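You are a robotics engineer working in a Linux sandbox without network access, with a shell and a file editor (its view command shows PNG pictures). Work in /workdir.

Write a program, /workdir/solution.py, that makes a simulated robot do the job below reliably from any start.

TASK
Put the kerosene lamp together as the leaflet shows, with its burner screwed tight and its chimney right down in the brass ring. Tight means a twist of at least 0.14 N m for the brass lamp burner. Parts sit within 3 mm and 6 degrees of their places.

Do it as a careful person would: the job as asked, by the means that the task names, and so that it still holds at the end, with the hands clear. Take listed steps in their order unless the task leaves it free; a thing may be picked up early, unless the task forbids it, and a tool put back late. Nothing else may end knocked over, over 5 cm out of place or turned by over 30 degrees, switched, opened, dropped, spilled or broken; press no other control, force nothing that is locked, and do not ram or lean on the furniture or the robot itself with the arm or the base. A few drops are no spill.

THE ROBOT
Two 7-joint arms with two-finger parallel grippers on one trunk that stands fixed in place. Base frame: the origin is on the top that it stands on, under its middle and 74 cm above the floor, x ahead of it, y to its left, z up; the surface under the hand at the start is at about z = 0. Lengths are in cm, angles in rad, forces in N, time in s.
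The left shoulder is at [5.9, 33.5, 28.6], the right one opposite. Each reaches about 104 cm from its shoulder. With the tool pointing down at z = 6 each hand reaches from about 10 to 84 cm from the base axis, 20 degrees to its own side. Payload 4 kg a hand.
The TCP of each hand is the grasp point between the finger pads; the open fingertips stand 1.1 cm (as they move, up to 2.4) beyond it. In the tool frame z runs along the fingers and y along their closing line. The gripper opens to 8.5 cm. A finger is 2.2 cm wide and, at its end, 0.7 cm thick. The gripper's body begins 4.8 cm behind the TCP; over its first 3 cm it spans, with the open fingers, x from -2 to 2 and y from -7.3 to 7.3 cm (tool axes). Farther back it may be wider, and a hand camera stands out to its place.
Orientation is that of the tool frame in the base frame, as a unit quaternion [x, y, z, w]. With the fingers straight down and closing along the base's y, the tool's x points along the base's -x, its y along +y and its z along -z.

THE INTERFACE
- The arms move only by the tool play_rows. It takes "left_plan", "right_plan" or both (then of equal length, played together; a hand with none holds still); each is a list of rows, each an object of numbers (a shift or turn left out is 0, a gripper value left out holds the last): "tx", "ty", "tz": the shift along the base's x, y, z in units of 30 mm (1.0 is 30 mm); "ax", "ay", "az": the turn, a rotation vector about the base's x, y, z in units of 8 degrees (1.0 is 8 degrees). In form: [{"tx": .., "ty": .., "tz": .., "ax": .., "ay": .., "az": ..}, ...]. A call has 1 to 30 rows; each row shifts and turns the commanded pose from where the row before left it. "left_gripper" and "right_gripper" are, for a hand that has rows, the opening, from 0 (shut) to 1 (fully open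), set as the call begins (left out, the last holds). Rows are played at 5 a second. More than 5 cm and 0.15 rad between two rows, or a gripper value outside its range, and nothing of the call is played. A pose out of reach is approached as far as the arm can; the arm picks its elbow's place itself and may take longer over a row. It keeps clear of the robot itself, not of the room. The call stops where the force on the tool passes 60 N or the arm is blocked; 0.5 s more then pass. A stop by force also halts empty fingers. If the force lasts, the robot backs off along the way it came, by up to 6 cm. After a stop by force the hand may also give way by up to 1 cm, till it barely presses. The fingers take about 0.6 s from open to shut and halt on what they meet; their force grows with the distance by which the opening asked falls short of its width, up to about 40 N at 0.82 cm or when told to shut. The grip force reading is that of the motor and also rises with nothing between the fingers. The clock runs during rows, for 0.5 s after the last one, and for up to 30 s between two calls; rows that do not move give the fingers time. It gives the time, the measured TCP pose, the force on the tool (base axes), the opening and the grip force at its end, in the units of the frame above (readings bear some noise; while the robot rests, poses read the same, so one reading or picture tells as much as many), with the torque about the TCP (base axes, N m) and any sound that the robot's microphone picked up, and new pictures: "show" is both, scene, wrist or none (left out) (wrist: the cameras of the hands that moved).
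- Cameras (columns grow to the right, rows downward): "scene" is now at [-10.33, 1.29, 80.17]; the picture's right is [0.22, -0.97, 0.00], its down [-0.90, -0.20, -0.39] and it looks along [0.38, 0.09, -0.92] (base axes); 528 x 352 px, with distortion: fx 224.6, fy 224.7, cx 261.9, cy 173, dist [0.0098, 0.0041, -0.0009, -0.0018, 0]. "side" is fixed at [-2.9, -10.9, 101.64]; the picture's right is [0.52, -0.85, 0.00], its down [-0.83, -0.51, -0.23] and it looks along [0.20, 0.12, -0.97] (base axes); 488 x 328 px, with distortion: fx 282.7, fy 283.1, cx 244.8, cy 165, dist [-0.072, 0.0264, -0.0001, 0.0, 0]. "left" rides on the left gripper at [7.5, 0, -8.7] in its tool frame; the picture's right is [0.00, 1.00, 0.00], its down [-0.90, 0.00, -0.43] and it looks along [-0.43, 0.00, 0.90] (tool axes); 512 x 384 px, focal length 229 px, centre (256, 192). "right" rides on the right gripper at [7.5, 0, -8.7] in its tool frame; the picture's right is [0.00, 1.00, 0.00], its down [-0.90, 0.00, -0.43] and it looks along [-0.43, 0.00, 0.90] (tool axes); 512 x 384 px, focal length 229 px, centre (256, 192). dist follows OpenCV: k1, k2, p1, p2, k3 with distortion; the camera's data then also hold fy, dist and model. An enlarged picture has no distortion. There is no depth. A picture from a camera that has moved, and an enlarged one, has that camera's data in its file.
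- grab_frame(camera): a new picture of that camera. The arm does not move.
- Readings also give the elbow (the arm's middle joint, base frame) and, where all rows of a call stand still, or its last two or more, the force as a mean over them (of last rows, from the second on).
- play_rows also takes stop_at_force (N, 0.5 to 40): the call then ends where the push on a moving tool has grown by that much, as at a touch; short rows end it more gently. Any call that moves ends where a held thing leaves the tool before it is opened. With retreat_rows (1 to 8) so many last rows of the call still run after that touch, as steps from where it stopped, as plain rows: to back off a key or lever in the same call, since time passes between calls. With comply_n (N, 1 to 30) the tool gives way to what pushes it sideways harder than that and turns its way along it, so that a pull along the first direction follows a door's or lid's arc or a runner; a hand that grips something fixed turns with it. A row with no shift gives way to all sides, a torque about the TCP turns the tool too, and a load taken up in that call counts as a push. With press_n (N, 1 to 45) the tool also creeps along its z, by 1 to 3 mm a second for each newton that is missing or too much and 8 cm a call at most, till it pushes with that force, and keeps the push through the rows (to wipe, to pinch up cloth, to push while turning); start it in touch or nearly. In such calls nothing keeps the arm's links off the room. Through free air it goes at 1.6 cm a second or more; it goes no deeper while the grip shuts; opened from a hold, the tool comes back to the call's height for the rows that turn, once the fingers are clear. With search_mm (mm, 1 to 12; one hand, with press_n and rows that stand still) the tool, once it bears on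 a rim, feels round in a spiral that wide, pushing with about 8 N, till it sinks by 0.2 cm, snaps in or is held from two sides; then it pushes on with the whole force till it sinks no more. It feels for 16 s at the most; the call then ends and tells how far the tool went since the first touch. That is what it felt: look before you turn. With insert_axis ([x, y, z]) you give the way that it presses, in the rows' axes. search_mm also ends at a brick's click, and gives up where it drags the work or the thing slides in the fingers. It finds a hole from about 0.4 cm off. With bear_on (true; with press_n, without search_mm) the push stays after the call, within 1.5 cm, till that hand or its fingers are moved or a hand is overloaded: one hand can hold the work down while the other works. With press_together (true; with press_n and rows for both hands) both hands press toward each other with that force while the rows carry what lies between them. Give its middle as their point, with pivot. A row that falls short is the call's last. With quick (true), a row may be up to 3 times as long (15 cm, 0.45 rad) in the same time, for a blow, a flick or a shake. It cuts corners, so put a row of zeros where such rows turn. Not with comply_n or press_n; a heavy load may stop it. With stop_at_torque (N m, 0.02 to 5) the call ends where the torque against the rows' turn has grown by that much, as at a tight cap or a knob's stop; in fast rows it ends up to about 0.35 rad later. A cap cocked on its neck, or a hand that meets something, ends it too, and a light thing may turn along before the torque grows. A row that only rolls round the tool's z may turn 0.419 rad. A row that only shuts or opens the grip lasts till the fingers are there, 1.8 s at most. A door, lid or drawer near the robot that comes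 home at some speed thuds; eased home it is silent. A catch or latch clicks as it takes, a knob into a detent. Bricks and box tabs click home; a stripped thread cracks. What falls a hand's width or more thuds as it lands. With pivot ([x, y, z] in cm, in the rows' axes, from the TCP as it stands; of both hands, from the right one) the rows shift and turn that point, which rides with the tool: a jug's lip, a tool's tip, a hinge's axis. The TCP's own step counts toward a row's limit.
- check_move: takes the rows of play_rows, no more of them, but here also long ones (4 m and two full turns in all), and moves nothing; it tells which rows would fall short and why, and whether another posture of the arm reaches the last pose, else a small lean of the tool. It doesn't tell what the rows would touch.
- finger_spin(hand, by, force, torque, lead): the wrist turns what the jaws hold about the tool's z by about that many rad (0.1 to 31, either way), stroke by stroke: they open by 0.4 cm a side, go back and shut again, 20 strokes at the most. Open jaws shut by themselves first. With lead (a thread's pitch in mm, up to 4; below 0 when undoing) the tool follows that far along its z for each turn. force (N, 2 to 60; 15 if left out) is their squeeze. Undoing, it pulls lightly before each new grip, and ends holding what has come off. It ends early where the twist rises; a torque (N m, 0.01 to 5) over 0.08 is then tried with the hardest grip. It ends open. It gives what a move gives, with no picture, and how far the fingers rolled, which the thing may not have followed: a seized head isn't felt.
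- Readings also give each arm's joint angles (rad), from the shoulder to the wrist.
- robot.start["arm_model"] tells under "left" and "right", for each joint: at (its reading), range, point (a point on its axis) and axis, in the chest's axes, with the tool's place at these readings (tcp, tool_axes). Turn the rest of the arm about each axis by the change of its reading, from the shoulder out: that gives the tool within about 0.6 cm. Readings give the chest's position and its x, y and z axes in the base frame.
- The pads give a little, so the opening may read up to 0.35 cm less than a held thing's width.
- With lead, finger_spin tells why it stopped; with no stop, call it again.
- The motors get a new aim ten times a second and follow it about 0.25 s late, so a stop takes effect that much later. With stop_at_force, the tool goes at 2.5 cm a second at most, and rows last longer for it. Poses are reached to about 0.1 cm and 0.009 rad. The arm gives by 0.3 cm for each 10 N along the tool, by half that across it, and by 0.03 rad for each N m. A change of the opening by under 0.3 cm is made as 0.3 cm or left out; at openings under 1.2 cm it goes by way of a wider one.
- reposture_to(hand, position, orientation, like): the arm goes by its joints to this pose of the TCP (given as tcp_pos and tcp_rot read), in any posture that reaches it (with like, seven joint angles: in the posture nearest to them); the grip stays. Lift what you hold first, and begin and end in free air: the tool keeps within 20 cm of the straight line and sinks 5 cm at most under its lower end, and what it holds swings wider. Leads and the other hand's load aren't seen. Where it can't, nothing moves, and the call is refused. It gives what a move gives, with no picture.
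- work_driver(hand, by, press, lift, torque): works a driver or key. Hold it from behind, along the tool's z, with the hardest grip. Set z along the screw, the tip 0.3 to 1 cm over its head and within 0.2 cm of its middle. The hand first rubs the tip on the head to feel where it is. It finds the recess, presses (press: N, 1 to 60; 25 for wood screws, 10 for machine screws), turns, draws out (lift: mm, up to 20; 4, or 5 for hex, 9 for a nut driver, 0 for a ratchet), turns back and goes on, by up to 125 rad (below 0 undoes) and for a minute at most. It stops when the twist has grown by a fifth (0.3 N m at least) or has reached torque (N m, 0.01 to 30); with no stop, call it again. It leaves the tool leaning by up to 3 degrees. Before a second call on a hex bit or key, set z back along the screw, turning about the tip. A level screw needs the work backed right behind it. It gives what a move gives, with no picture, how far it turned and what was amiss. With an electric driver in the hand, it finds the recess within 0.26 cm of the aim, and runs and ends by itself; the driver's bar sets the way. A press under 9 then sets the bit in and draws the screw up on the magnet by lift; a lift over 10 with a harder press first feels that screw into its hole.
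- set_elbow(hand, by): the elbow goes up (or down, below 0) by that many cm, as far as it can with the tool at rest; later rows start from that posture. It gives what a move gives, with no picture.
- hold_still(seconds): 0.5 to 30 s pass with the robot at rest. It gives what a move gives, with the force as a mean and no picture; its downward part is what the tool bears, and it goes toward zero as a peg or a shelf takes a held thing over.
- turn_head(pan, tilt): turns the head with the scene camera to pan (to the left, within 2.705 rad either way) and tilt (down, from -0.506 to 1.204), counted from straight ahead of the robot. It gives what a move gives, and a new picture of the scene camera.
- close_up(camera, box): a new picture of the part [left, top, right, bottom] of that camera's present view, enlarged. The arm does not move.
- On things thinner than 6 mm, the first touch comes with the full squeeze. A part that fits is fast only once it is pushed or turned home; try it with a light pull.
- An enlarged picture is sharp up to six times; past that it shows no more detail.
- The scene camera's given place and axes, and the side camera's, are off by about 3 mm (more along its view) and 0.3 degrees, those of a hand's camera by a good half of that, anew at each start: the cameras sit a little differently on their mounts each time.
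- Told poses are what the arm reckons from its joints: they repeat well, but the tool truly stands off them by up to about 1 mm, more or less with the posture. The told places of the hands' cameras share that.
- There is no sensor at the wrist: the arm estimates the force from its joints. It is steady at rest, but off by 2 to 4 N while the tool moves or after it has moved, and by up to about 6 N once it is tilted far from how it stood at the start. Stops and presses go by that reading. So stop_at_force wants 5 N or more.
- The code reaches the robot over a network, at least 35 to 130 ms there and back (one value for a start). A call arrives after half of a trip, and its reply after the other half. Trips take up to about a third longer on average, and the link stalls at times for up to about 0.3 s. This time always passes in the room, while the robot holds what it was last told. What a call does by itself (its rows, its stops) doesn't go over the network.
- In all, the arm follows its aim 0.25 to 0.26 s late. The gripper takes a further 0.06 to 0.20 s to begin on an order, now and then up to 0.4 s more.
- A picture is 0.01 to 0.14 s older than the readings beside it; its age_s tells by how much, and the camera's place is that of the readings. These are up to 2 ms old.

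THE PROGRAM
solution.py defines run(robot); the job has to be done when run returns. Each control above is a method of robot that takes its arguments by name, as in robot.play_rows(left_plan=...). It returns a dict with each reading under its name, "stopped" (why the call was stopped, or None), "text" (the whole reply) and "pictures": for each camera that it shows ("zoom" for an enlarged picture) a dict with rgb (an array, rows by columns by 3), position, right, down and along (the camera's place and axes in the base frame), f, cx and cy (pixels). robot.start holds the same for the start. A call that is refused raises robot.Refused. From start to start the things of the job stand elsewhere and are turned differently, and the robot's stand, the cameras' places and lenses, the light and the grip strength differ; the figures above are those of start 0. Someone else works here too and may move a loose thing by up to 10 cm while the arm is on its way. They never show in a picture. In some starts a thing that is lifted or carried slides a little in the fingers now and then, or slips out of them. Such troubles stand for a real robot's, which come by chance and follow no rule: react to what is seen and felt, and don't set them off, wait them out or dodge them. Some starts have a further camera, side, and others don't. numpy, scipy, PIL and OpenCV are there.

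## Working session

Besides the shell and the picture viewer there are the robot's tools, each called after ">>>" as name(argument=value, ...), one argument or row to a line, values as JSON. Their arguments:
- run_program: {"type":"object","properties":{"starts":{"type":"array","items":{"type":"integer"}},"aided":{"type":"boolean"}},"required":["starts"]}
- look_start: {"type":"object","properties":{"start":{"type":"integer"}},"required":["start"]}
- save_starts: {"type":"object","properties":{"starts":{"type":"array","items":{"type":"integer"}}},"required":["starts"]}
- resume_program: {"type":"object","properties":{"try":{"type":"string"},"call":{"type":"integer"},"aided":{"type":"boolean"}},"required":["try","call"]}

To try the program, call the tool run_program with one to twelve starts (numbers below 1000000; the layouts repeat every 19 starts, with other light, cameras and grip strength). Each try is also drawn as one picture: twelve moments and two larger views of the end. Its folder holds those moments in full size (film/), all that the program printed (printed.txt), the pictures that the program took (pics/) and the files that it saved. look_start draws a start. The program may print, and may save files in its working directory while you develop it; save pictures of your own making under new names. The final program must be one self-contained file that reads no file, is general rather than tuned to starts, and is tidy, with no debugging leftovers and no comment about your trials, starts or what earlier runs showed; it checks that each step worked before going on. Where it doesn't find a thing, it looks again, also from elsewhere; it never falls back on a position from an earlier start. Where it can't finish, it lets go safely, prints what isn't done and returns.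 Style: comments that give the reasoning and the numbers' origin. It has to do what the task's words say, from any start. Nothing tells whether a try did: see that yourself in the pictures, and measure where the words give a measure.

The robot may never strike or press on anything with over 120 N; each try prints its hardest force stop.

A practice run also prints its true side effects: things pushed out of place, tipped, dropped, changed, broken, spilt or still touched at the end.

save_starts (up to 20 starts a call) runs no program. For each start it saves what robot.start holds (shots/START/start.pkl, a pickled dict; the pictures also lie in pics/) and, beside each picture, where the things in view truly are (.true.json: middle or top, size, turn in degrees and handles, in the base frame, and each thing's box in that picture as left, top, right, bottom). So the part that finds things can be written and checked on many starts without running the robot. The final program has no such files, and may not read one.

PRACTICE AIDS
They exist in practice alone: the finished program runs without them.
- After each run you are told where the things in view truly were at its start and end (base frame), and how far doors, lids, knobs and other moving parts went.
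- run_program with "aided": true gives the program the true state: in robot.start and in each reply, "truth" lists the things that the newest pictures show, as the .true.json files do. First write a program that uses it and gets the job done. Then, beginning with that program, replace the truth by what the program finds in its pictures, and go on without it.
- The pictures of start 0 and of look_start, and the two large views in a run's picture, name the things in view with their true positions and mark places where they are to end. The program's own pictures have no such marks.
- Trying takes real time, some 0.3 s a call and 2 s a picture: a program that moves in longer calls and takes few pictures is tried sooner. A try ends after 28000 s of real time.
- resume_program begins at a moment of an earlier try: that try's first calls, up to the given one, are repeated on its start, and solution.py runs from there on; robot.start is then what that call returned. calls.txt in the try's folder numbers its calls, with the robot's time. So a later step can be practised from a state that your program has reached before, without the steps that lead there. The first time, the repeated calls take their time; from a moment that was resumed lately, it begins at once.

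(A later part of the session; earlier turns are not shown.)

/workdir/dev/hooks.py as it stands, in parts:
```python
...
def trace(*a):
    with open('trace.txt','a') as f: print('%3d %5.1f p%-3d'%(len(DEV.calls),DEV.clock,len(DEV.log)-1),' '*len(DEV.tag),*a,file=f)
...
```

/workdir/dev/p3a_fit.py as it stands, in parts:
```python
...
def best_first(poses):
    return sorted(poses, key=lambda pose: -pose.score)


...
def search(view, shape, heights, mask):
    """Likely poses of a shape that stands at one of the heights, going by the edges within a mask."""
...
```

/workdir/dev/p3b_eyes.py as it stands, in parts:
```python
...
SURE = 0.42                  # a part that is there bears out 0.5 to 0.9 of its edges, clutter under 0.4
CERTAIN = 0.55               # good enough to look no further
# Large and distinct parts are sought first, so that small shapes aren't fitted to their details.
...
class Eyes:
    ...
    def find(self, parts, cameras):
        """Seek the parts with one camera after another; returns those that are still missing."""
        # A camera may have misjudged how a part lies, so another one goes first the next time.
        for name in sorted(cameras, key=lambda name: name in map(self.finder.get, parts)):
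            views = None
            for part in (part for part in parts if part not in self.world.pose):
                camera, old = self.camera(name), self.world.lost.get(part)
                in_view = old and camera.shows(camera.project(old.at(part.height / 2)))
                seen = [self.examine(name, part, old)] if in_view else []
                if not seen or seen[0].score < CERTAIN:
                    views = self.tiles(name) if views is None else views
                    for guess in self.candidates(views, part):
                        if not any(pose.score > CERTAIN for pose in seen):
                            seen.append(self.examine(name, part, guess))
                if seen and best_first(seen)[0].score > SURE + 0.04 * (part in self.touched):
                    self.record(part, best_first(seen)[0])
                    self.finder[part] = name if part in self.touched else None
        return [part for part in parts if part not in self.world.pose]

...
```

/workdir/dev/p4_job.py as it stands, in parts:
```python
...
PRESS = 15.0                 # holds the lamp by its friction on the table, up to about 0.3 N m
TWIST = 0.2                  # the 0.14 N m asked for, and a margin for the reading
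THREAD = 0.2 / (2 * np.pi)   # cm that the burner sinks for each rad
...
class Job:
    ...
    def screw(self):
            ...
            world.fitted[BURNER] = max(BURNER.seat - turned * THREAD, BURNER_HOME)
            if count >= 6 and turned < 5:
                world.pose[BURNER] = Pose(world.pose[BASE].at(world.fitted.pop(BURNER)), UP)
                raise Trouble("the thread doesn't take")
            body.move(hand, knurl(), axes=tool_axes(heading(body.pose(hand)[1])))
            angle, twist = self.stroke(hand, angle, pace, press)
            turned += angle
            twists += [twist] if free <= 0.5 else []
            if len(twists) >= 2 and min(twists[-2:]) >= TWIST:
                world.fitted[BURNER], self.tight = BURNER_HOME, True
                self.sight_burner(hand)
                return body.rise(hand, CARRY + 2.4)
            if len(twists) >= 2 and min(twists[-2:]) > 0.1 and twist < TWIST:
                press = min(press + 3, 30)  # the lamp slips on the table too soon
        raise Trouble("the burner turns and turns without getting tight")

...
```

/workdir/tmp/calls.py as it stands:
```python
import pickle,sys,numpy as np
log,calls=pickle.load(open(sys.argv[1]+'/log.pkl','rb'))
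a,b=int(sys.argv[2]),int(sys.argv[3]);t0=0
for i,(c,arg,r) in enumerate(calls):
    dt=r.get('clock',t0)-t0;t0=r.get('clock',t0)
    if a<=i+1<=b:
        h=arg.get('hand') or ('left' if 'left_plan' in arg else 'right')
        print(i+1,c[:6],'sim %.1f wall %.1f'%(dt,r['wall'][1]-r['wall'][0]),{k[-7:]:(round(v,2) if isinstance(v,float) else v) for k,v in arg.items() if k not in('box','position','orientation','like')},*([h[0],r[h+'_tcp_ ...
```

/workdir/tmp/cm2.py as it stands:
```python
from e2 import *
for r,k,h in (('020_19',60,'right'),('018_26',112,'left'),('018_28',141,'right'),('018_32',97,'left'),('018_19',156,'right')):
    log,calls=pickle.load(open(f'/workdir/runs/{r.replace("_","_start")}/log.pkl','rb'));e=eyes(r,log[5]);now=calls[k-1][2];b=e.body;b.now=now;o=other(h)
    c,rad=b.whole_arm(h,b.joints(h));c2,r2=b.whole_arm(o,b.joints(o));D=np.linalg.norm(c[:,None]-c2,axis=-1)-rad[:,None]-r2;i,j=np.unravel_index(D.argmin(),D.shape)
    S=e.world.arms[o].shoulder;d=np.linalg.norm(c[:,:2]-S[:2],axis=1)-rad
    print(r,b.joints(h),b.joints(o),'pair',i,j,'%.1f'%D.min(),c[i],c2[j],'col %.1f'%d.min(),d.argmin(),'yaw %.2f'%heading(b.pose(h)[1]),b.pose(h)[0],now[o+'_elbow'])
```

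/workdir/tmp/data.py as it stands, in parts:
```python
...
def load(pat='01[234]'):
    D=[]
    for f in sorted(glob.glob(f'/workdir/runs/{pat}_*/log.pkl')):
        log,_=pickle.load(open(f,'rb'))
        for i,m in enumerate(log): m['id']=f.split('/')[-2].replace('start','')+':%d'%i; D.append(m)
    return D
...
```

>>> run_program(
  starts=[19,20,21,22,23,24,25,31,32,33,35,36],
  aided=true,
)

```text
start 19: the program ran to its end; ended at 419 s after 207 calls; force stops 0; side effects: none; picture: runs/022_start19/film.png
truly, at the start (base frame, cm): green lamp base middle [21.5, 14.2, 4.1], turned -50.0 degrees; lamp wick middle [21.9, 30.0, 4.4], turned -98.0 degrees; brass chimney ring middle [18.8, -3.0, 1.0], turned -40.0 degrees; steel flame dome middle [0.7, 24.2, 1.6], turned -175.0 degrees; glass lamp chimney middle [16.2, -22.7, 7.0], turned 48.0 degrees; brass lamp burner middle [22.7, 36.0, 4.4], turned -98.0 degrees; leaflet middle [48.2, 8.0, 13.3], turned -86.0 degrees; wooden parts holder middle [22.3, 33.0, 1.5], turned -98.0 degrees
truly, at the end (base frame, cm): green lamp base middle [21.5, 13.7, 4.1], turned -51.0 degrees; lamp wick middle [22.6, 12.3, 9.6], turned -94.0 degrees; brass chimney ring middle [22.6, 12.3, 10.4], turned -68.0 degrees; steel flame dome middle [22.6, 12.4, 11.3], turned -83.0 degrees; glass lamp chimney middle [22.6, 12.3, 16.7], turned 48.0 degrees; brass lamp burner middle [22.6, 12.4, 9.6], turned -91.0 degrees; leaflet middle [48.2, 8.0, 13.3], turned -86.0 degrees; wooden parts holder middle [22.3, 33.0, 1.5], turned -98.0 degrees
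dome: the right hand stopped on its way: out of reach
dome: the right hand stopped on its way: out of reach
dome: the left hand has no free way
The lamp is put together, and its burner is tight.
twists [0.06, 0.31, 0.25] t 419.0 cpu 13

start 20: the program ran to its end; ended at 334 s after 204 calls; force stops 0; side effects: none; picture: runs/022_start20/film.png
truly, at the start (base frame, cm): green lamp base middle [21.0, 1.5, 4.1], turned 149.0 degrees; lamp wick middle [18.0, 21.5, 4.4], turned -96.0 degrees; brass chimney ring middle [30.5, -23.7, 1.0], turned 39.0 degrees; steel flame dome middle [25.0, -10.0, 1.6], turned 116.0 degrees; glass lamp chimney middle [23.3, -43.9, 7.0], turned 11.0 degrees; brass lamp burner middle [18.6, 27.5, 4.4], turned -96.0 degrees; leaflet middle [44.6, 6.5, 13.3], turned -94.0 degrees
truly, at the end (base frame, cm): green lamp base middle [20.4, 0.5, 4.1], turned 108.0 degrees; lamp wick middle [19.9, 2.1, 9.6], turned -100.0 degrees; brass chimney ring middle [19.9, 2.1, 10.4], turned 39.0 degrees; steel flame dome middle [19.8, 2.2, 11.3], turned 102.0 degrees; glass lamp chimney middle [19.9, 2.1, 16.7], turned 16.0 degrees; brass lamp burner middle [19.8, 2.1, 9.6], turned -137.0 degrees; wooden parts holder middle [18.3, 24.5, 1.5], turned -96.0 degrees; leaflet middle [44.6, 6.5, 13.3], turned -94.0 degrees
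The lamp is put together, and its burner is tight.
twists [0.02, 0.14, 0.23, 0.18, 0.3, 0.17, 0.28, 0.4] t 334.5 cpu 10

start 21: the program ran to its end; ended at 311 s after 183 calls; force stops 0; side effects: none; picture: runs/022_start21/film.png
truly, at the start (base frame, cm): green lamp base middle [17.3, 14.7, 4.1], turned 147.0 degrees; lamp wick middle [29.3, 35.0, 4.4], turned -71.0 degrees; brass chimney ring middle [19.2, 0.5, 1.0], turned 30.0 degrees; steel flame dome middle [36.2, 51.3, 1.6], turned -122.0 degrees; glass lamp chimney middle [25.8, -23.3, 7.0], turned -174.0 degrees; brass lamp burner middle [27.3, 40.6, 4.4], turned -71.0 degrees; leaflet middle [45.2, 14.4, 13.3], turned -91.0 degrees; wooden parts holder middle [28.3, 37.8, 1.5], turned -71.0 degrees
truly, at the end (base frame, cm): green lamp base middle [16.9, 14.5, 4.1], turned 132.0 degrees; lamp wick middle [15.7, 15.8, 9.6], turned -129.0 degrees; brass chimney ring middle [15.8, 15.8, 10.4], turned 61.0 degrees; steel flame dome middle [15.8, 15.8, 11.3], turned 163.0 degrees; glass lamp chimney middle [15.8, 15.8, 16.7], turned -174.0 degrees; brass lamp burner middle [15.7, 15.8, 9.6], turned 155.0 degrees; leaflet middle [45.2, 14.4, 13.3], turned -91.0 degrees; wooden parts holder middle [28.4, 37.8, 1.5], turned -71.0 degrees
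The lamp is put together, and its burner is tight.
twists [0.02, 0.17, 0.16, 0.42, 0.31] t 310.6 cpu 9

start 22: the program ran to its end; ended at 345 s after 224 calls; force stops 0; side effects: none; picture: runs/022_start22/film.png
truly, at the start (base frame, cm): green lamp base middle [20.8, -1.9, 4.1], turned 7.0 degrees; lamp wick middle [17.3, 22.3, 4.4], turned -90.0 degrees; brass chimney ring middle [41.1, -14.2, 1.0], turned 57.0 degrees; steel flame dome middle [8.5, -2.8, 1.6], turned 65.0 degrees; glass lamp chimney middle [17.9, -18.4, 7.0], turned 70.0 degrees; brass lamp burner middle [17.2, 28.3, 4.4], turned -90.0 degrees; leaflet middle [41.3, 14.7, 13.3], turned -95.0 degrees
truly, at the end (base frame, cm): green lamp base middle [21.0, -1.4, 4.1], turned -10.0 degrees; lamp wick middle [22.6, -1.8, 9.6], turned -89.0 degrees; brass chimney ring middle [22.7, -1.8, 10.4], turned 56.0 degrees; steel flame dome middle [22.6, -1.8, 11.3], turned 67.0 degrees; glass lamp chimney middle [22.7, -1.8, 16.7], turned 70.0 degrees; brass lamp burner middle [22.6, -1.7, 9.6], turned -107.0 degrees; leaflet middle [41.3, 14.7, 13.3], turned -95.0 degrees
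dome: the dome isn't where it was
dome: the dome isn't where it was
The lamp is put together, and its burner is tight.
twists [0.07, 0.16, 0.31, 0.32] t 344.5 cpu 12

start 23: the program ran to its end; ended at 314 s after 179 calls; force stops 0; side effects: none; picture: runs/022_start23/film.png
truly, at the start (base frame, cm): green lamp base middle [22.1, 9.8, 4.1], turned 38.0 degrees; lamp wick middle [21.5, 28.6, 4.4], turned -119.0 degrees; brass chimney ring middle [19.7, -11.8, 1.0], turned 111.0 degrees; steel flame dome middle [38.1, 28.4, 1.6], turned 124.0 degrees; glass lamp chimney middle [28.9, -25.4, 7.0], turned -49.0 degrees; brass lamp burner middle [24.4, 33.8, 4.4], turned -119.0 degrees; leaflet middle [53.6, 16.4, 13.3], turned -88.0 degrees; wooden parts holder middle [23.0, 31.2, 1.5], turned -119.0 degrees
truly, at the end (base frame, cm): green lamp base middle [21.9, 10.2, 4.1], turned 29.0 degrees; lamp wick middle [23.5, 11.0, 9.6], turned -116.0 degrees; brass chimney ring middle [23.5, 11.0, 10.4], turned 112.0 degrees; steel flame dome middle [23.4, 11.0, 11.3], turned 127.0 degrees; glass lamp chimney middle [23.5, 11.0, 16.7], turned -49.0 degrees; brass lamp burner middle [23.4, 11.0, 9.6], turned -127.0 degrees; wooden parts holder middle [22.9, 31.3, 1.5], turned -118.0 degrees; leaflet middle [53.6, 16.4, 13.3], turned -88.0 degrees
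The lamp is put together, and its burner is tight.
twists [-0.08, 0.09, 0.23, 0.26] t 313.7 cpu 8

start 24: the program ran to its end; ended at 332 s after 184 calls; force stops 0; side effects: none; picture: runs/022_start24/film.png
truly, at the start (base frame, cm): green lamp base middle [22.3, -10.5, 4.1], turned -68.0 degrees; lamp wick middle [22.2, 24.3, 4.4], turned -109.0 degrees; brass chimney ring middle [25.9, -28.5, 1.0], turned 25.0 degrees; steel flame dome middle [34.9, 2.9, 1.6], turned 154.0 degrees; glass lamp chimney middle [37.4, -30.5, 7.0], turned 106.0 degrees; brass lamp burner middle [24.2, 29.9, 4.4], turned -109.0 degrees; leaflet middle [50.8, -1.7, 13.3], turned -94.0 degrees
truly, at the end (base frame, cm): green lamp base middle [22.6, -10.5, 4.1], turned -74.0 degrees; lamp wick middle [23.1, -12.2, 9.6], turned -111.0 degrees; brass chimney ring middle [23.1, -12.2, 10.4], turned 42.0 degrees; steel flame dome middle [23.2, -12.1, 11.3], turned 150.0 degrees; glass lamp chimney middle [23.2, -12.1, 16.7], turned 102.0 degrees; brass lamp burner middle [23.1, -12.1, 9.6], turned -115.0 degrees; wooden parts holder middle [23.2, 27.1, 1.5], turned -109.0 degrees
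The lamp is put together, and its burner is tight.
twists [0.19, 0.17, 0.29, 0.3] t 332.0 cpu 9

start 25: the program ran to its end; ended at 292 s after 172 calls; force stops 0; side effects: none; picture: runs/022_start25/film.png
truly, at the start (base frame, cm): green lamp base middle [13.4, 12.4, 4.1], turned -111.0 degrees; lamp wick middle [26.5, 31.9, 4.4], turned -101.0 degrees; brass chimney ring middle [26.5, -10.4, 1.0], turned -73.0 degrees; steel flame dome middle [26.3, 21.9, 1.6], turned -173.0 degrees; glass lamp chimney middle [22.3, -28.1, 7.0], turned -144.0 degrees; brass lamp burner middle [27.7, 37.7, 4.4], turned -101.0 degrees; leaflet middle [47.3, 12.1, 13.3], turned -91.0 degrees
truly, at the end (base frame, cm): green lamp base middle [13.4, 12.7, 4.1], turned -111.0 degrees; lamp wick middle [12.8, 11.0, 9.6], turned -102.0 degrees; brass chimney ring middle [12.9, 11.1, 10.4], turned -78.0 degrees; steel flame dome middle [12.8, 11.0, 11.3], turned -177.0 degrees; glass lamp chimney middle [12.9, 11.1, 16.7], turned -144.0 degrees; brass lamp burner middle [12.8, 11.1, 9.6], turned 154.0 degrees; leaflet middle [47.3, 12.1, 13.3], turned -91.0 degrees; wooden parts holder middle [27.2, 34.8, 1.5], turned -102.0 degrees
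The lamp is put together, and its burner is tight.
twists [0.08, 0.25, 0.23] t 292.3 cpu 8

start 31: the program ran to its end; ended at 296 s after 174 calls; force stops 0; side effects: none; picture: runs/022_start31/film.png
truly, at the start (base frame, cm): green lamp base middle [16.6, 8.7, 4.1], turned 22.0 degrees; lamp wick middle [18.9, 35.2, 4.4], turned -125.0 degrees; brass chimney ring middle [20.4, -5.7, 1.0], turned 39.0 degrees; steel flame dome middle [30.8, 38.9, 1.6], turned -116.0 degrees; glass lamp chimney middle [15.4, -19.0, 7.0], turned 21.0 degrees; brass lamp burner middle [22.3, 40.2, 4.4], turned -125.0 degrees; leaflet middle [50.5, 9.3, 13.3], turned -82.0 degrees
truly, at the end (base frame, cm): green lamp base middle [16.4, 8.7, 4.1], turned 12.0 degrees; lamp wick middle [18.1, 9.0, 9.6], turned -120.0 degrees; brass chimney ring middle [18.0, 9.0, 10.4], turned 99.0 degrees; steel flame dome middle [18.0, 9.1, 11.3], turned -117.0 degrees; glass lamp chimney middle [18.0, 9.0, 16.7], turned 21.0 degrees; brass lamp burner middle [18.1, 9.1, 9.6], turned -150.0 degrees; leaflet middle [50.5, 9.3, 13.3], turned -82.0 degrees
The lamp is put together, and its burner is tight.
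twists [0.03, 0.13, 0.25, 0.27] t 296.3 cpu 8

start 32: the program ran to its end; ended at 293 s after 177 calls; force stops 0; side effects: none; picture: runs/022_start32/film.png
truly, at the start (base frame, cm): green lamp base middle [21.9, -0.8, 4.1], turned 10.0 degrees; lamp wick middle [25.1, 22.6, 4.4], turned -123.0 degrees; brass chimney ring middle [9.2, -22.9, 1.0], turned -25.0 degrees; steel flame dome middle [35.8, 2.9, 1.6], turned 113.0 degrees; glass lamp chimney middle [25.1, -29.5, 7.0], turned 11.0 degrees; brass lamp burner middle [28.3, 27.6, 4.4], turned -123.0 degrees; leaflet middle [53.8, 6.1, 13.3], turned -80.0 degrees
truly, at the end (base frame, cm): green lamp base middle [22.0, -0.4, 4.1], turned 0.0 degrees; lamp wick middle [23.7, -0.3, 9.6], turned -120.0 degrees; brass chimney ring middle [23.7, -0.3, 10.4], turned -24.0 degrees; steel flame dome middle [23.7, -0.4, 11.3], turned 116.0 degrees; glass lamp chimney middle [23.7, -0.4, 16.7], turned 11.0 degrees; brass lamp burner middle [23.7, -0.4, 9.6], turned -131.0 degrees; wooden parts holder middle [26.7, 25.1, 1.5], turned -123.0 degrees
The lamp is put together, and its burner is tight.
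twists [0.01, 0.13, 0.26, 0.35] t 293.1 cpu 8

start 33: the program ran to its end; ended at 321 s after 191 calls; force stops 0; side effects: none; picture: runs/022_start33/film.png
truly, at the start (base frame, cm): green lamp base middle [19.8, 21.7, 4.1], turned 80.0 degrees; lamp wick middle [27.8, 40.7, 4.4], turned -105.0 degrees; brass chimney ring middle [23.5, -5.9, 1.0], turned 179.0 degrees; steel flame dome middle [29.9, 7.6, 1.6], turned -67.0 degrees; glass lamp chimney middle [12.9, -19.1, 7.0], turned 117.0 degrees; brass lamp burner middle [29.4, 46.5, 4.4], turned -105.0 degrees; leaflet middle [50.6, -1.4, 13.3], turned -76.0 degrees; wooden parts holder middle [28.6, 43.6, 1.5], turned -105.0 degrees
truly, at the end (base frame, cm): green lamp base middle [19.7, 21.9, 4.1], turned 77.0 degrees; lamp wick middle [20.1, 23.5, 9.6], turned -135.0 degrees; brass chimney ring middle [20.1, 23.6, 10.4], turned -151.0 degrees; steel flame dome middle [20.0, 23.6, 11.3], turned -48.0 degrees; glass lamp chimney middle [20.1, 23.6, 16.7], turned 128.0 degrees; brass lamp burner middle [20.1, 23.5, 9.6], turned 162.0 degrees; wooden parts holder middle [28.6, 43.6, 1.5], turned -105.0 degrees
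The lamp is put together, and its burner is tight.
twists [0.03, 0.05, 0.22, 0.23] t 320.7 cpu 9

start 35: the program ran to its end; ended at 305 s after 173 calls; force stops 0; side effects: none; picture: runs/022_start35/film.png
truly, at the start (base frame, cm): green lamp base middle [18.3, 7.9, 4.1], turned 141.0 degrees; lamp wick middle [18.6, 27.3, 4.4], turned -79.0 degrees; brass chimney ring middle [24.5, -24.8, 1.0], turned 107.0 degrees; steel flame dome middle [28.7, -16.3, 1.6], turned 75.0 degrees; glass lamp chimney middle [20.5, -39.8, 7.0], turned 59.0 degrees; brass lamp burner middle [17.5, 33.2, 4.4], turned -79.0 degrees; leaflet middle [52.5, -6.7, 13.3], turned -95.0 degrees
truly, at the end (base frame, cm): green lamp base middle [18.3, 8.3, 4.1], turned 139.0 degrees; lamp wick middle [17.0, 9.5, 9.6], turned -75.0 degrees; brass chimney ring middle [17.0, 9.4, 10.4], turned 107.0 degrees; steel flame dome middle [17.0, 9.4, 11.3], turned 136.0 degrees; glass lamp chimney middle [17.0, 9.3, 16.7], turned 59.0 degrees; brass lamp burner middle [17.0, 9.4, 9.6], turned -96.0 degrees; leaflet middle [52.5, -6.7, 13.3], turned -95.0 degrees; wooden parts holder middle [18.0, 30.2, 1.5], turned -80.0 degrees
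The lamp is put together, and its burner is tight.
twists [0.03, 0.2, 0.26] t 304.8 cpu 8

start 36: the program ran to its end; ended at 322 s after 190 calls; force stops 0; side effects: none; picture: runs/022_start36/film.png
truly, at the start (base frame, cm): green lamp base middle [39.6, -24.9, 4.1], turned -28.0 degrees; lamp wick middle [9.9, -12.3, 4.4], turned -7.0 degrees; brass chimney ring middle [24.4, -34.2, 1.0], turned 22.0 degrees; steel flame dome middle [24.8, -17.2, 1.6], turned -39.0 degrees; glass lamp chimney middle [34.4, -50.5, 7.0], turned -119.0 degrees; brass lamp burner middle [4.0, -11.6, 4.4], turned -7.0 degrees; leaflet middle [49.6, -2.8, 13.3], turned -54.0 degrees
truly, at the end (base frame, cm): green lamp base middle [39.2, -24.8, 4.1], turned -37.0 degrees; lamp wick middle [40.6, -25.9, 9.6], turned 4.0 degrees; brass chimney ring middle [40.6, -25.9, 10.4], turned 22.0 degrees; steel flame dome middle [40.7, -25.8, 11.3], turned -34.0 degrees; glass lamp chimney middle [40.7, -25.9, 16.7], turned -119.0 degrees; brass lamp burner middle [40.6, -25.8, 9.6], turned 87.0 degrees
The lamp is put together, and its burner is tight.
twists [0.01, 0.07, -0.05, 0.04, 0.3, 0.36] t 321.7 cpu 8
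```

```bash
cd /workdir; grep "stroke\|sight_b" runs/022_start20/trace.txt | cut -c1-230 | tail -22; echo; sed -n "/picking -> ('dome'/,/picking -> ('chim/p" runs/022_start22/trace.txt | cut -c1-200; echo;  sed -n "/picking -> ('dome'/,/picking -> ('chim/p" runs/022_start19/trace.txt | cut -c1-200
```

```text
 72 120.7 p26    stroke -> asked 3.10 turned 3.09 twist 0.01 press 15.0 z 10.74
 74 123.8 p27    sight_burner -> (array([19.58,  2.37,  7.77]), array([-0.02, -0.03,  0.02]), [('base', [21.0, 1.5, 4.1], 0, 149.0), ('burner', [19.6, 2.4, 9.8], 0, -78.0)])
 78 133.2 p27    stroke -> asked 3.10 turned 3.09 twist 0.04 press 15.0 z 10.71
 80 135.7 p28    sight_burner -> (array([19.59,  2.41,  7.67]), array([-0.01,  0.01,  0.02]), [('base', [21.0, 1.5, 4.1], 0, 149.0), ('burner', [19.6, 2.4, 9.7], 0, 102.0)])
 84 144.8 p28    stroke -> asked 2.52 turned 2.52 twist 0.00 press 15.0 z 10.53
 86 145.8 p29    sight_burner -> (array([19.58,  2.42,  7.57]), array([-0.02, -0.08,  0.02]), [('base', [21.0, 1.6, 4.1], 0, 149.0), ('burner', [19.6, 2.5, 9.6], 0, -49.0)])
 90 152.0 p29    stroke -> asked 0.30 turned 0.29 twist 0.02 press 15.0 z 10.73
 92 152.8 p30    sight_burner -> (array([19.6 ,  2.42,  7.55]), array([-0.  ,  0.02,  0.  ]), [('base', [21.0, 1.5, 4.1], 0, 149.0), ('burner', [19.6, 2.4, 9.6], 0, -66.0)])
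 96 158.6 p30    stroke -> asked 0.30 turned 0.30 twist 0.14 press 15.0 z 10.64
 98 159.4 p31    sight_burner -> (array([19.61,  2.42,  7.57]), array([0.01, 0.02, 0.02]), [('base', [21.0, 1.5, 4.1], 0, 149.0), ('burner', [19.6, 2.4, 9.6], 0, -79.0)])
102 165.2 p31    stroke -> asked 0.30 turned 0.29 twist 0.23 press 15.0 z 10.72
104 166.0 p32    sight_burner -> (array([19.62,  2.41,  7.56]), array([0.02, 0.01, 0.01]), [('base', [21.1, 1.5, 4.1], 0, 149.0), ('burner', [19.6, 2.4, 9.6], 0, -95.0)])
108 172.3 p32    stroke -> asked 0.30 turned 0.29 twist 0.18 press 15.0 z 10.56
110 173.2 p33    sight_burner -> (array([19.69,  2.29,  7.53]), array([-0.01, -0.01, -0.02]), [('base', [20.9, 1.2, 4.1], 0, 138.0), ('burner', [19.7, 2.3, 9.6], 0, -107.0)])
114 179.6 p33    stroke -> asked 0.36 turned 0.35 twist 0.30 press 18.0 z 9.99
116 180.6 p34    sight_burner -> (array([19.73,  2.29,  7.55]), array([ 0.03, -0.01, -0.  ]), [('base', [20.9, 1.1, 4.1], 0, 136.0), ('burner', [19.7, 2.3, 9.6], 0, -109.0)])
120 187.2 p34    stroke -> asked 0.36 turned 0.35 twist 0.17 press 18.0 z 10.10
122 188.2 p35    sight_burner -> (array([19.72,  2.25,  7.55]), array([ 0.02,  0.05, -0.  ]), [('base', [20.9, 1.0, 4.1], 0, 135.0), ('burner', [19.7, 2.2, 9.6], 0, -110.0)])
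126 194.7 p35    stroke -> asked 0.42 turned 0.40 twist 0.28 press 21.0 z 9.55
128 195.7 p36    sight_burner -> (array([19.87,  2.14,  7.56]), array([-0.03,  0.04,  0.01]), [('base', [20.4, 0.5, 4.1], 0, 109.0), ('burner', [19.9, 2.1, 9.6], 0, -136.0)])
132 201.9 p36    stroke -> asked 0.42 turned 0.40 twist 0.40 press 21.0 z 9.70
133 201.9 p37    sight_burner -> (array([19.88,  2.12,  7.54]), array([ 0.08,  0.02, -0.01]), [('base', [20.4, 0.5, 4.1], 0, 108.0), ('burner', [19.8, 2.1, 9.6], 0, -137.0)])

152 247.2 p52    picking -> ('dome', 'right', 'yaw 2.09 lean 0.18', True, '')
154 252.3 p53     examine -> right dome 0.09 foot [17.18 28.11  0.02] tilt 0.0 ERR [ 8.68 30.91  0.02] ttilt 0 guess 0.43
154 252.3 p53     TROUBLE in confirm the dome isn't where it was
154 252.3 p53   withdraw 
155 253.8 p53    park ('right',)
158 263.3 p53    park ('right', np.float64(-0.0))
160 264.3 p54    examine -> scene dome 0.15 foot [16.77 27.8  -0.02] tilt 0.0 ERR [ 8.27 30.6  -0.02] ttilt 0 guess 0.43
166 264.3 p60    tiles -> ('scene', 6)
167 264.3 p61    examine -> scene dome 0.15 foot [16.74 27.92 -0.  ] tilt 0.0 ERR [ 8.24 30.72 -0.  ] ttilt 0 guess 0.35
168 264.3 p62    examine -> scene dome 0.31 foot [ 8.43 -3.01  0.02] tilt 0.0 ERR [-0.07 -0.21  0.02] ttilt 0 guess 0.31
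169 264.3 p63    examine -> scene dome 0.14 foot [15.42 20.23  0.  ] tilt 0.0 ERR [ 6.92 23.03  0.  ] ttilt 0 guess 0.31
170 264.3 p64    examine -> right dome 0.15 foot [17.66 27.73 -0.  ] tilt 0.0 ERR [ 9.16 30.53 -0.  ] ttilt 0 guess 0.43
174 264.3 p68    tiles -> ('right', 4)
175 264.3 p69    examine -> right dome 0.74 foot [ 8.85 -3.05  0.03] tilt 0.0 ERR [ 0.35 -0.25  0.03] ttilt 0 guess 0.61
175 264.3 p69    picking -> ('dome', 'left', 'yaw 2.88 lean 0.00', True, '')
177 272.5 p70     examine -> left dome 0.67 foot [ 8.49 -2.94 -0.01] tilt 0.0 ERR [-0.01 -0.14 -0.01] ttilt 0 guess 0.74
179 274.3 p71     examine -> left dome 0.06 foot [ 7.83 -4.05  0.61] tilt 0.0 ERR [3.33 2.85 0.61] ttilt 0 guess 0.67
179 274.3 p71     TROUBLE in confirm the dome isn't where it was
179 274.3 p71   withdraw 
180 276.6 p71    park ('left',)
182 285.2 p71    park ('left', np.float64(0.0))
184 286.2 p72    examine -> scene dome 0.14 foot [ 8.28 -1.74  0.  ] tilt 0.0 ERR [4.68 6.16 0.  ] ttilt 0 guess 0.67
190 286.2 p78    tiles -> ('scene', 6)
191 286.2 p79    examine -> scene dome 0.61 foot [ 3.62 -8.07 -0.03] tilt 0.0 ERR [ 0.02 -0.17 -0.03] ttilt 0 guess 0.45
191 286.2 p79    picking -> ('dome', 'left', 'yaw 2.09 lean 0.18', True, '')
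193 293.6 p80     examine -> left dome 0.69 foot [ 3.6  -7.97  0.02] tilt 0.0 ERR [-0.   -0.07  0.02] ttilt 0 guess 0.61
195 295.4 p81     examine -> left dome 0.70 foot [ 3.59 -7.96  0.04] tilt 0.0 ERR [-0.01 -0.06  0.04] ttilt 0 guess 0.69
198 301.4 p81   pick -> ('gap', 3.17)
200 304.9 p82    held -> dome 0.88 foot [20.91  0.95 15.41] tilt 0.2 ERR [ 0.01 -0.04  0.01] ttilt 0 off [-0.01  0.02 -0.07] gap 3.17
201 304.9 p83     examine -> left base 0.90 foot [22.67 -1.79 -0.06] tilt 0.0 ERR [-0.01 -0.09 -0.06] ttilt 0 guess 0.66
204 310.8 p84     on_lamp -> base 0.61 foot [22.69 -1.76 -0.06] tilt 0.2 ERR [ 0.01 -0.06 -0.06] ttilt 0
204 310.8 p84    lamp_under -> True
204 310.8 p84    release ('tcp', array([22.78, -2.09, 13.81]), 'foot', array([22.62, -1.82, 10.77]), 'F', [0.4, 2.6, 1.4])
207 313.4 p85     on_lamp -> base 0.90 foot [22.63 -1.77 -0.01] tilt 0.0 ERR [-0.04 -0.08 -0.01] ttilt 0
207 313.4 p85    seated -> (True, array([-0.07, -0.  ,  0.  ]), [('dome', [22.6, -1.7, 11.3], 0, 67.0)])
207 313.4 p85    picking -> ('chimney', 'left', 'yaw 1.83 lean 0.00', True, '')

139 250.9 p43    picking -> ('dome', 'right', 'yaw 1.05 lean 0.18', True, '')
142 267.8 p43    TROUBLE in pick the right hand stopped on its way: out of reach
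142 267.8 p43   withdraw 
143 269.4 p43    park ('right',)
145 280.1 p43    picking -> ('dome', 'right', 'yaw 1.05 lean 0.18', True, '')
147 290.6 p43    TROUBLE in pick the right hand stopped on its way: out of reach
147 290.6 p43   withdraw 
148 291.4 p43    park ('right',)
150 302.2 p43    picking -> ('dome', 'left', 'yaw 0.79 lean 0.55', False, '')
153 310.3 p44     examine -> left dome 0.65 foot [ 0.7  24.3   0.04] tilt 0.0 ERR [-0.    0.1   0.04] ttilt 0 guess 0.69
155 312.3 p45     examine -> left dome 0.71 foot [ 0.68 24.35  0.04] tilt 0.0 ERR [-0.02  0.15  0.04] ttilt 0 guess 0.65
158 318.2 p45   pick -> ('gap', 3.15)
158 318.2 p45   set_aside 
159 318.2 p46    held -> dome 0.78 foot [ 0.69 24.51 15.53] tilt 0.4 ERR [-0.    0.12  0.03] ttilt 0 off [-0.01  0.09  0.01] gap 3.15
159 318.2 p46    putting_down -> (array([20.1 , -5.75,  2.81]), 'yaw 0.52 lean 0.56', 'slant 0.56')
159 318.2 p46    TROUBLE in set_aside the left hand has no free way
159 318.2 p46   withdraw 
160 320.3 p46    park ('left',)
162 328.3 p46   set_aside 
163 328.3 p47    held -> dome 0.77 foot [41.78 32.91 39.09] tilt 32.1 ERR [ 0.03 -0.09 -0.05] ttilt 32 off [ 0.08 -0.02  0.02] gap 3.15
163 328.3 p47    putting_down -> (array([21.53, -5.77,  2.84]), 'yaw 2.35 lean 0.56', 'slant 0.56')
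166 335.9 p48    held -> dome 0.85 foot [20.75 -5.15 15.49] tilt 0.4 ERR [-0.14 -0.04 -0.01] ttilt 0 off [-0.07  0.08  0.01] gap 3.15
168 340.6 p48    stopped: stopped in row 9 (left hand): the force on the tool changed by as much as was asked; the c
168 340.6 p48    release ('tcp', array([21.58, -5.75,  2.83]), 'foot', array([20.85, -5.13, -0.  ]), 'F', [1.5, 1.7, 3.8])
170 343.6 p48   set_aside -> [('dome', [21.1, -5.1, 1.6], 0, -85.0)]
170 343.6 p48    picking -> ('dome', 'right', 'yaw -2.09 lean 0.00', True, '')
173 354.3 p49     examine -> right dome 0.70 foot [21.03 -5.22 -0.02] tilt 0.2 ERR [-0.07 -0.12 -0.02] ttilt 0 guess 0.00
176 359.5 p50     examine -> right dome 0.67 foot [21.05 -5.23 -0.08] tilt 0.3 ERR [-0.05 -0.14 -0.08] ttilt 0 guess 0.70
180 367.4 p50   pick -> ('gap', 3.2)
182 369.4 p51    held -> dome 0.84 foot [20.48  8.66 15.37] tilt 0.1 ERR [-0.02 -0.04 -0.03] ttilt 0 off [ 0.04 -0.03 -0.04] gap 3.2
183 369.4 p52     examine -> right base 0.89 foot [22.59 12.18 -0.11] tilt 0.0 ERR [ 0.02 -0.2  -0.11] ttilt 0 guess 0.64
186 375.7 p53     on_lamp -> base 0.60 foot [22.61 12.16 -0.12] tilt 0.1 ERR [ 0.03 -0.22 -0.12] ttilt 0
186 375.7 p53    lamp_under -> True
186 375.7 p53    release ('tcp', array([22.64, 12.16, 13.82]), 'foot', array([22.66, 12.09, 10.82]), 'F', [-0.6, 0.5, 1.3])
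189 378.5 p54     on_lamp -> base 0.85 foot [22.53 12.24 -0.04] tilt 0.2 ERR [-0.02 -0.14 -0.04] ttilt 0
189 378.5 p54    seated -> (True, array([ 0.03, -0.08,  0.  ]), [('dome', [22.6, 12.3, 11.3], 0, -83.0)])
189 378.5 p54    picking -> ('chimney', 'left', 'yaw -3.14 lean 0.09', True, '')
```

```bash
cd /workdir; python tmp/calls.py runs/022_start19 139 148 q; cd tmp; sed -i "s/^for r,k,h in .*/for r,k,h in (('022_19',142,'right'),('022_19',147,'right')):/" cm2.py; python cm2.py; python - <<'E'
import pickle,re,glob,numpy as np
log,calls=pickle.load(open('/workdir/runs/022_start19/log.pkl','rb'))
for k in (142,147): print([l for l in calls[k-1][2]['text'].split('\n') if 'reach' in l])
# stroke table
for f in sorted(glob.glob('/workdir/runs/022_*/trace.txt')+glob.glob('/workdir/runs/016_*/trace.txt')):
    prev=None;st=None;o=[]
    for l in open(f):
        m=re.search(r'stroke -> asked ([\d.]+) turned [\d.-]+ twist ([\d.-]+) press ([\d.]+) z ([\d.]+)',l)
        if m: st=[float(x) for x in m.groups()]
        m=re.search(r"'base', \[.*?\], \d+, ([\d.-]+)\), \('burner', \[.*?\], \d+, ([\d.-]+)",l)
        if m and 'sight' in l:
            b,u=float(m[1]),float(m[2])
            if st and prev and st[0]<.7: o.append('%.2f[r%d b%d z%.1f]'%(st[1],-(((u-b)-(prev[1]-prev[0])+180)%360-180),-((b-prev[0]+180)%360-180),st[3]))
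            prev=(b,u);st=None
    print(f.split('/')[-2],*o,'rel %d'%((prev[1]-prev[0])%360) if prev else '')
E
```

```text
139 close_ sim 0.0 wall 1.1 {'camera': 'left'}
140 play_r sim 6.1 wall 16.2 {'ft_plan': 25} l [40.96, 33.04, 41.99] F [-0.2, -1.5, 2.7] T [0.23, 0.05, -0.11] 8.05 0.1 [-0.1, 0.1, -0.0, 1.4, -0.0, 1.6, -0.0] 
141 play_r sim 7.4 wall 20.9 {'ht_plan': 30, 'gripper': 0.64} r [21.52, -0.43, 25.46] F [-1.8, 0.4, -0.2] T [0.07, -0.2, 0.37] 5.4 0.0 [0.8, 0.2, -0.5, 1.8, 0.2, 1.1, 1.5] 
142 play_r sim 3.4 wall 10.3 {'ht_plan': 18, 'gripper': 0.64} r [3.7, 22.6, 18.43] F [0.0, -1.1, 0.1] T [0.09, 0.08, 0.14] 5.4 0.0 [1.3, 0.7, -0.7, 1.4, 0.6, 1.1, 2.0] 
143 play_r sim 1.6 wall 4.5 {'ht_plan': 4} r [3.67, 22.69, 18.44] F [0.2, -0.4, -0.1] T [0.05, 0.0, 0.23] 5.4 0.0 [1.3, 0.7, -0.7, 1.4, 0.6, 1.1, 2.0] 
144 play_r sim 6.7 wall 18.4 {'ht_plan': 30} r [32.54, -19.24, 35.01] F [1.0, 1.0, 0.1] T [-0.26, 0.14, 0.23] 5.4 0.1 [0.4, 0.0, -0.1, 1.7, 0.0, 1.5, 0.7] 
145 play_r sim 4.0 wall 11.9 {'ht_plan': 17} r [40.99, -33.08, 41.99] F [-1.6, -1.0, 0.8] T [0.06, -0.19, 0.24] 5.4 0.0 [0.1, 0.1, 0.2, 1.4, -0.0, 1.7, 0.0] 
146 play_r sim 7.1 wall 20.8 {'ht_plan': 30, 'gripper': 0.64} r [22.42, 1.99, 25.54] F [0.1, 0.9, 1.6] T [-0.2, 0.05, 0.11] 5.4 0.1 [0.9, 0.3, -0.5, 1.8, 0.3, 1.2, 1.5] 
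147 play_r sim 3.4 wall 9.5 {'ht_plan': 18, 'gripper': 0.64} r [4.38, 22.31, 18.59] F [-0.4, 0.0, 2.0] T [-0.1, 0.06, 0.13] 5.4 0.0 [1.3, 0.7, -0.7, 1.4, 0.6, 1.1, 2.0] 
148 play_r sim 0.8 wall 2.3 {'ht_plan': 4} r [4.38, 22.36, 18.79] F [-0.5, -1.2, 1.4] T [0.16, 0.04, 0.12] 5.4 0.2 [1.3, 0.7, -0.7, 1.4, 0.6, 1.1, 2.0] 
022_19 [ 1.29  0.7  -0.68  1.43  0.63  1.09  1.98] [-0.05  0.09 -0.05  1.41  0.    1.64 -0.  ] pair 13 27 1.4 [ 0.63 23.34 28.19] [ 6.   32.99 28.57] col 7.3 17 yaw 0.95 [ 3.7  22.6  18.43] [9.51, 33.72, 70.48]
022_19 [ 1.27  0.7  -0.69  1.44  0.63  1.1   1.96] [-0.05  0.09 -0.05  1.41  0.    1.64 -0.  ] pair 13 27 1.3 [ 1.29 23.18 28.43] [ 6.   32.99 28.57] col 7.3 13 yaw 0.91 [ 4.38 22.31 18.59] [9.51, 33.72, 70.48]
['right hand out of reach, approached as far as the arm can: row 14 (row 14: the arm would meet the other arm; short by 0.5 cm and 0.017 rad)']
['right hand out of reach, approached as far as the arm can: row 14 (row 14: the arm would meet the other arm; short by 1.2 cm and 0.052 rad)']
016_start31 0.08[r27 b0 z10.7] 0.42[r21 b4 z10.7] 0.39[r0 b6 z10.6] rel 198
016_start32 0.09[r28 b0 z10.7] 0.41[r21 b4 z10.7] 0.40[r0 b6 z10.4] rel 228
016_start33 0.08[r24 b0 z10.7] 0.26[r19 b3 z10.6] 0.26[r0 b2 z10.4] rel 84
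016_start34 0.21[r30 b0 z10.6] 0.17[r1 b0 z10.2] 0.37[r8 b17 z9.9] 0.30[r0 b3 z10.1] rel 112
016_start35 0.19[r26 b0 z10.8] 0.27[r12 b12 z10.7] 0.21[r0 b9 z10.6] rel 124
016_start36 0.07[r29 b1 z10.5] 0.33[r20 b8 z10.2] 0.25[r0 b2 z10.0] rel 125
016_start37 0.30[r26 b2 z10.4] 0.23[r0 b1 z10.2] rel 6
016_start38 0.23[r28 b0 z10.7] 0.23[r2 b0 z10.3] rel 318
016_start39 0.11[r28 b0 z10.6] 0.32[r20 b5 z10.7] 0.29[r0 b6 z10.5] rel 114
016_start40 0.27[r25 b4 z10.3] 0.25[r0 b1 z10.1] rel 23
016_start41 0.26[r29 b0 z10.7] -0.04[r3 b0 z10.4] 0.27[r9 b16 z10.5] 0.24[r0 b3 z10.5] rel 263
016_start44 0.25[r25 b0 z10.7] 0.22[r4 b1 z10.5] rel 264
022_start19 0.06[r15 b0 z10.1] 0.31[r14 b-1 z10.2] 0.25[r2 b0 z9.8] rel 320
022_start20 0.02[r17 b0 z10.7] 0.14[r13 b0 z10.6] 0.23[r16 b0 z10.7] 0.18[r1 b11 z10.6] 0.30[r0 b2 z10.0] 0.17[r0 b1 z10.1] 0.28[r0 b26 z9.6] 0.40[r0 b1 z9.7] rel 115
022_start21 0.02[r17 b0 z10.8] 0.17[r14 b0 z10.7] 0.16[r10 b0 z10.5] 0.42[r4 b13 z10.2] 0.31[r0 b2 z9.9] rel 23
022_start22 0.07[r18 b0 z10.8] 0.16[r18 b0 z10.7] 0.31[r13 b1 z10.7] 0.32[r0 b16 z10.6] rel 263
022_start23 -0.08[r3 b0 z10.0] 0.09[r6 b0 z10.0] 0.23[r12 b7 z10.1] 0.26[r0 b2 z10.1] rel 204
022_start24 0.19[r15 b0 z10.6] 0.17[r10 b4 z10.6] 0.29[r0 b1 z10.1] 0.30[r0 b1 z9.9] rel 319
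022_start25 0.08[r16 b0 z10.8] 0.25[r17 b0 z10.7] 0.23[r4 b0 z10.4] rel 265
022_start31 0.03[r16 b1 z10.8] 0.13[r17 b-1 z10.7] 0.25[r16 b1 z10.7] 0.27[r1 b10 z10.6] rel 198
022_start32 0.01[r17 b0 z10.7] 0.13[r14 b0 z10.6] 0.26[r17 b0 z10.8] 0.35[r1 b10 z10.6] rel 229
022_start33 0.03[r17 b0 z10.7] 0.05[r13 b0 z10.6] 0.22[r17 b0 z10.8] 0.23[r9 b3 z10.6] rel 85
022_start35 0.03[r17 b0 z10.7] 0.20[r17 b0 z10.7] 0.26[r11 b2 z10.7] rel 125
022_start36 0.01[r17 b0 z10.4] 0.07[r13 b0 z10.4] -0.05[r3 b0 z10.0] 0.04[r6 b0 z10.0] 0.30[r11 b5 z10.0] 0.36[r0 b4 z10.1] rel 124
```

```bash
cd /workdir; python - <<'E'
import re,glob,numpy as np,collections
T=collections.defaultdict(list);F=collections.defaultdict(list)
for f in sorted(glob.glob('/workdir/runs/02[02]_*/trace.txt')+glob.glob('/workdir/runs/01[5678]_*/trace.txt')):
    for l in open(f):
        if 'picking' in l: break
        m=re.search(r'examine -> (\w+) (\w+) ([\d.]+) foot .* ERR \[(.*?)\]',l)
        if m:
            e=np.linalg.norm([float(x) for x in m[4].split()]);(T if e<1.2 else F)[m[1]=='scene',m[2]].append(float(m[3]))
for k in sorted(set(T)|set(F)): print(k,len(T[k]),'true',sorted(T[k])[:10],'false',sorted(F[k])[-6:])
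E
```

```text
(False, 'burner') 1 true [0.82] false []
(False, 'dome') 2 true [0.75, 0.76] false []
(True, 'base') 72 true [0.61, 0.61, 0.61, 0.62, 0.62, 0.62, 0.62, 0.63, 0.63, 0.63] false []
(True, 'burner') 71 true [0.54, 0.55, 0.55, 0.56, 0.56, 0.56, 0.57, 0.58, 0.59, 0.6] false [0.12, 0.12, 0.18, 0.2, 0.21]
(True, 'chimney') 72 true [0.69, 0.71, 0.72, 0.74, 0.75, 0.75, 0.75, 0.77, 0.77, 0.77] false []
(True, 'dome') 69 true [0.32, 0.66, 0.66, 0.66, 0.66, 0.67, 0.67, 0.67, 0.68, 0.68] false [0.16, 0.17, 0.38, 0.41, 0.43, 0.44]
(True, 'ring') 72 true [0.68, 0.69, 0.69, 0.69, 0.69, 0.7, 0.72, 0.77, 0.78, 0.78] false []
(True, 'wick') 72 true [0.46, 0.48, 0.49, 0.49, 0.49, 0.49, 0.49, 0.5, 0.5, 0.51] false [0.17, 0.18, 0.18, 0.23, 0.3, 0.32]
```

```bash
cd /workdir; python - <<'E'
p='/workdir/dev/p4_job.py';s=open(p).read()
s=s.replace('''            if len(twists) >= 2 and min(twists[-2:]) >= TWIST:
''','''            if sum(twists[-2:]) / 2 >= TWIST:
''')
s=s.replace('''            if len(twists) >= 2 and min(twists[-2:]) > 0.1 and twist < TWIST:
''','''            if len(twists) > 3 and min(twists[-3:]) > 0.1:
''')
s=s.replace("TWIST = 0.2                  # the 0.14 N m asked for, and a margin for the reading",
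"TWIST = 0.21                 # the 0.14 N m asked for, and twice the error in a mean of two readings")
open(p,'w').write(s)
p='/workdir/dev/p3b_eyes.py';s=open(p).read()
s=s.replace("best_first(seen)[0].score > SURE + 0.04 * (part in self.touched):","best_first(seen)[0].score > FOUND:")
s=s.replace('''CERTAIN = 0.55  ''','''FOUND = 0.47                 # among many places, another part's round edges may bear out 0.45
CERTAIN = 0.55  ''')
open(p,'w').write(s)
E
echo 'SEED=2;POOL=[0,1,2,3,4];NDROP=3;QUICK=True;ATTEMPTS=8' > dev/cfg.py
dev/mk.sh p1_model.py p2_body.py p3a_fit.py p3b_eyes.py p4_job.py hooks.py cfg.py drops.py; python -c "import solution"
```

```text
(no output)
```

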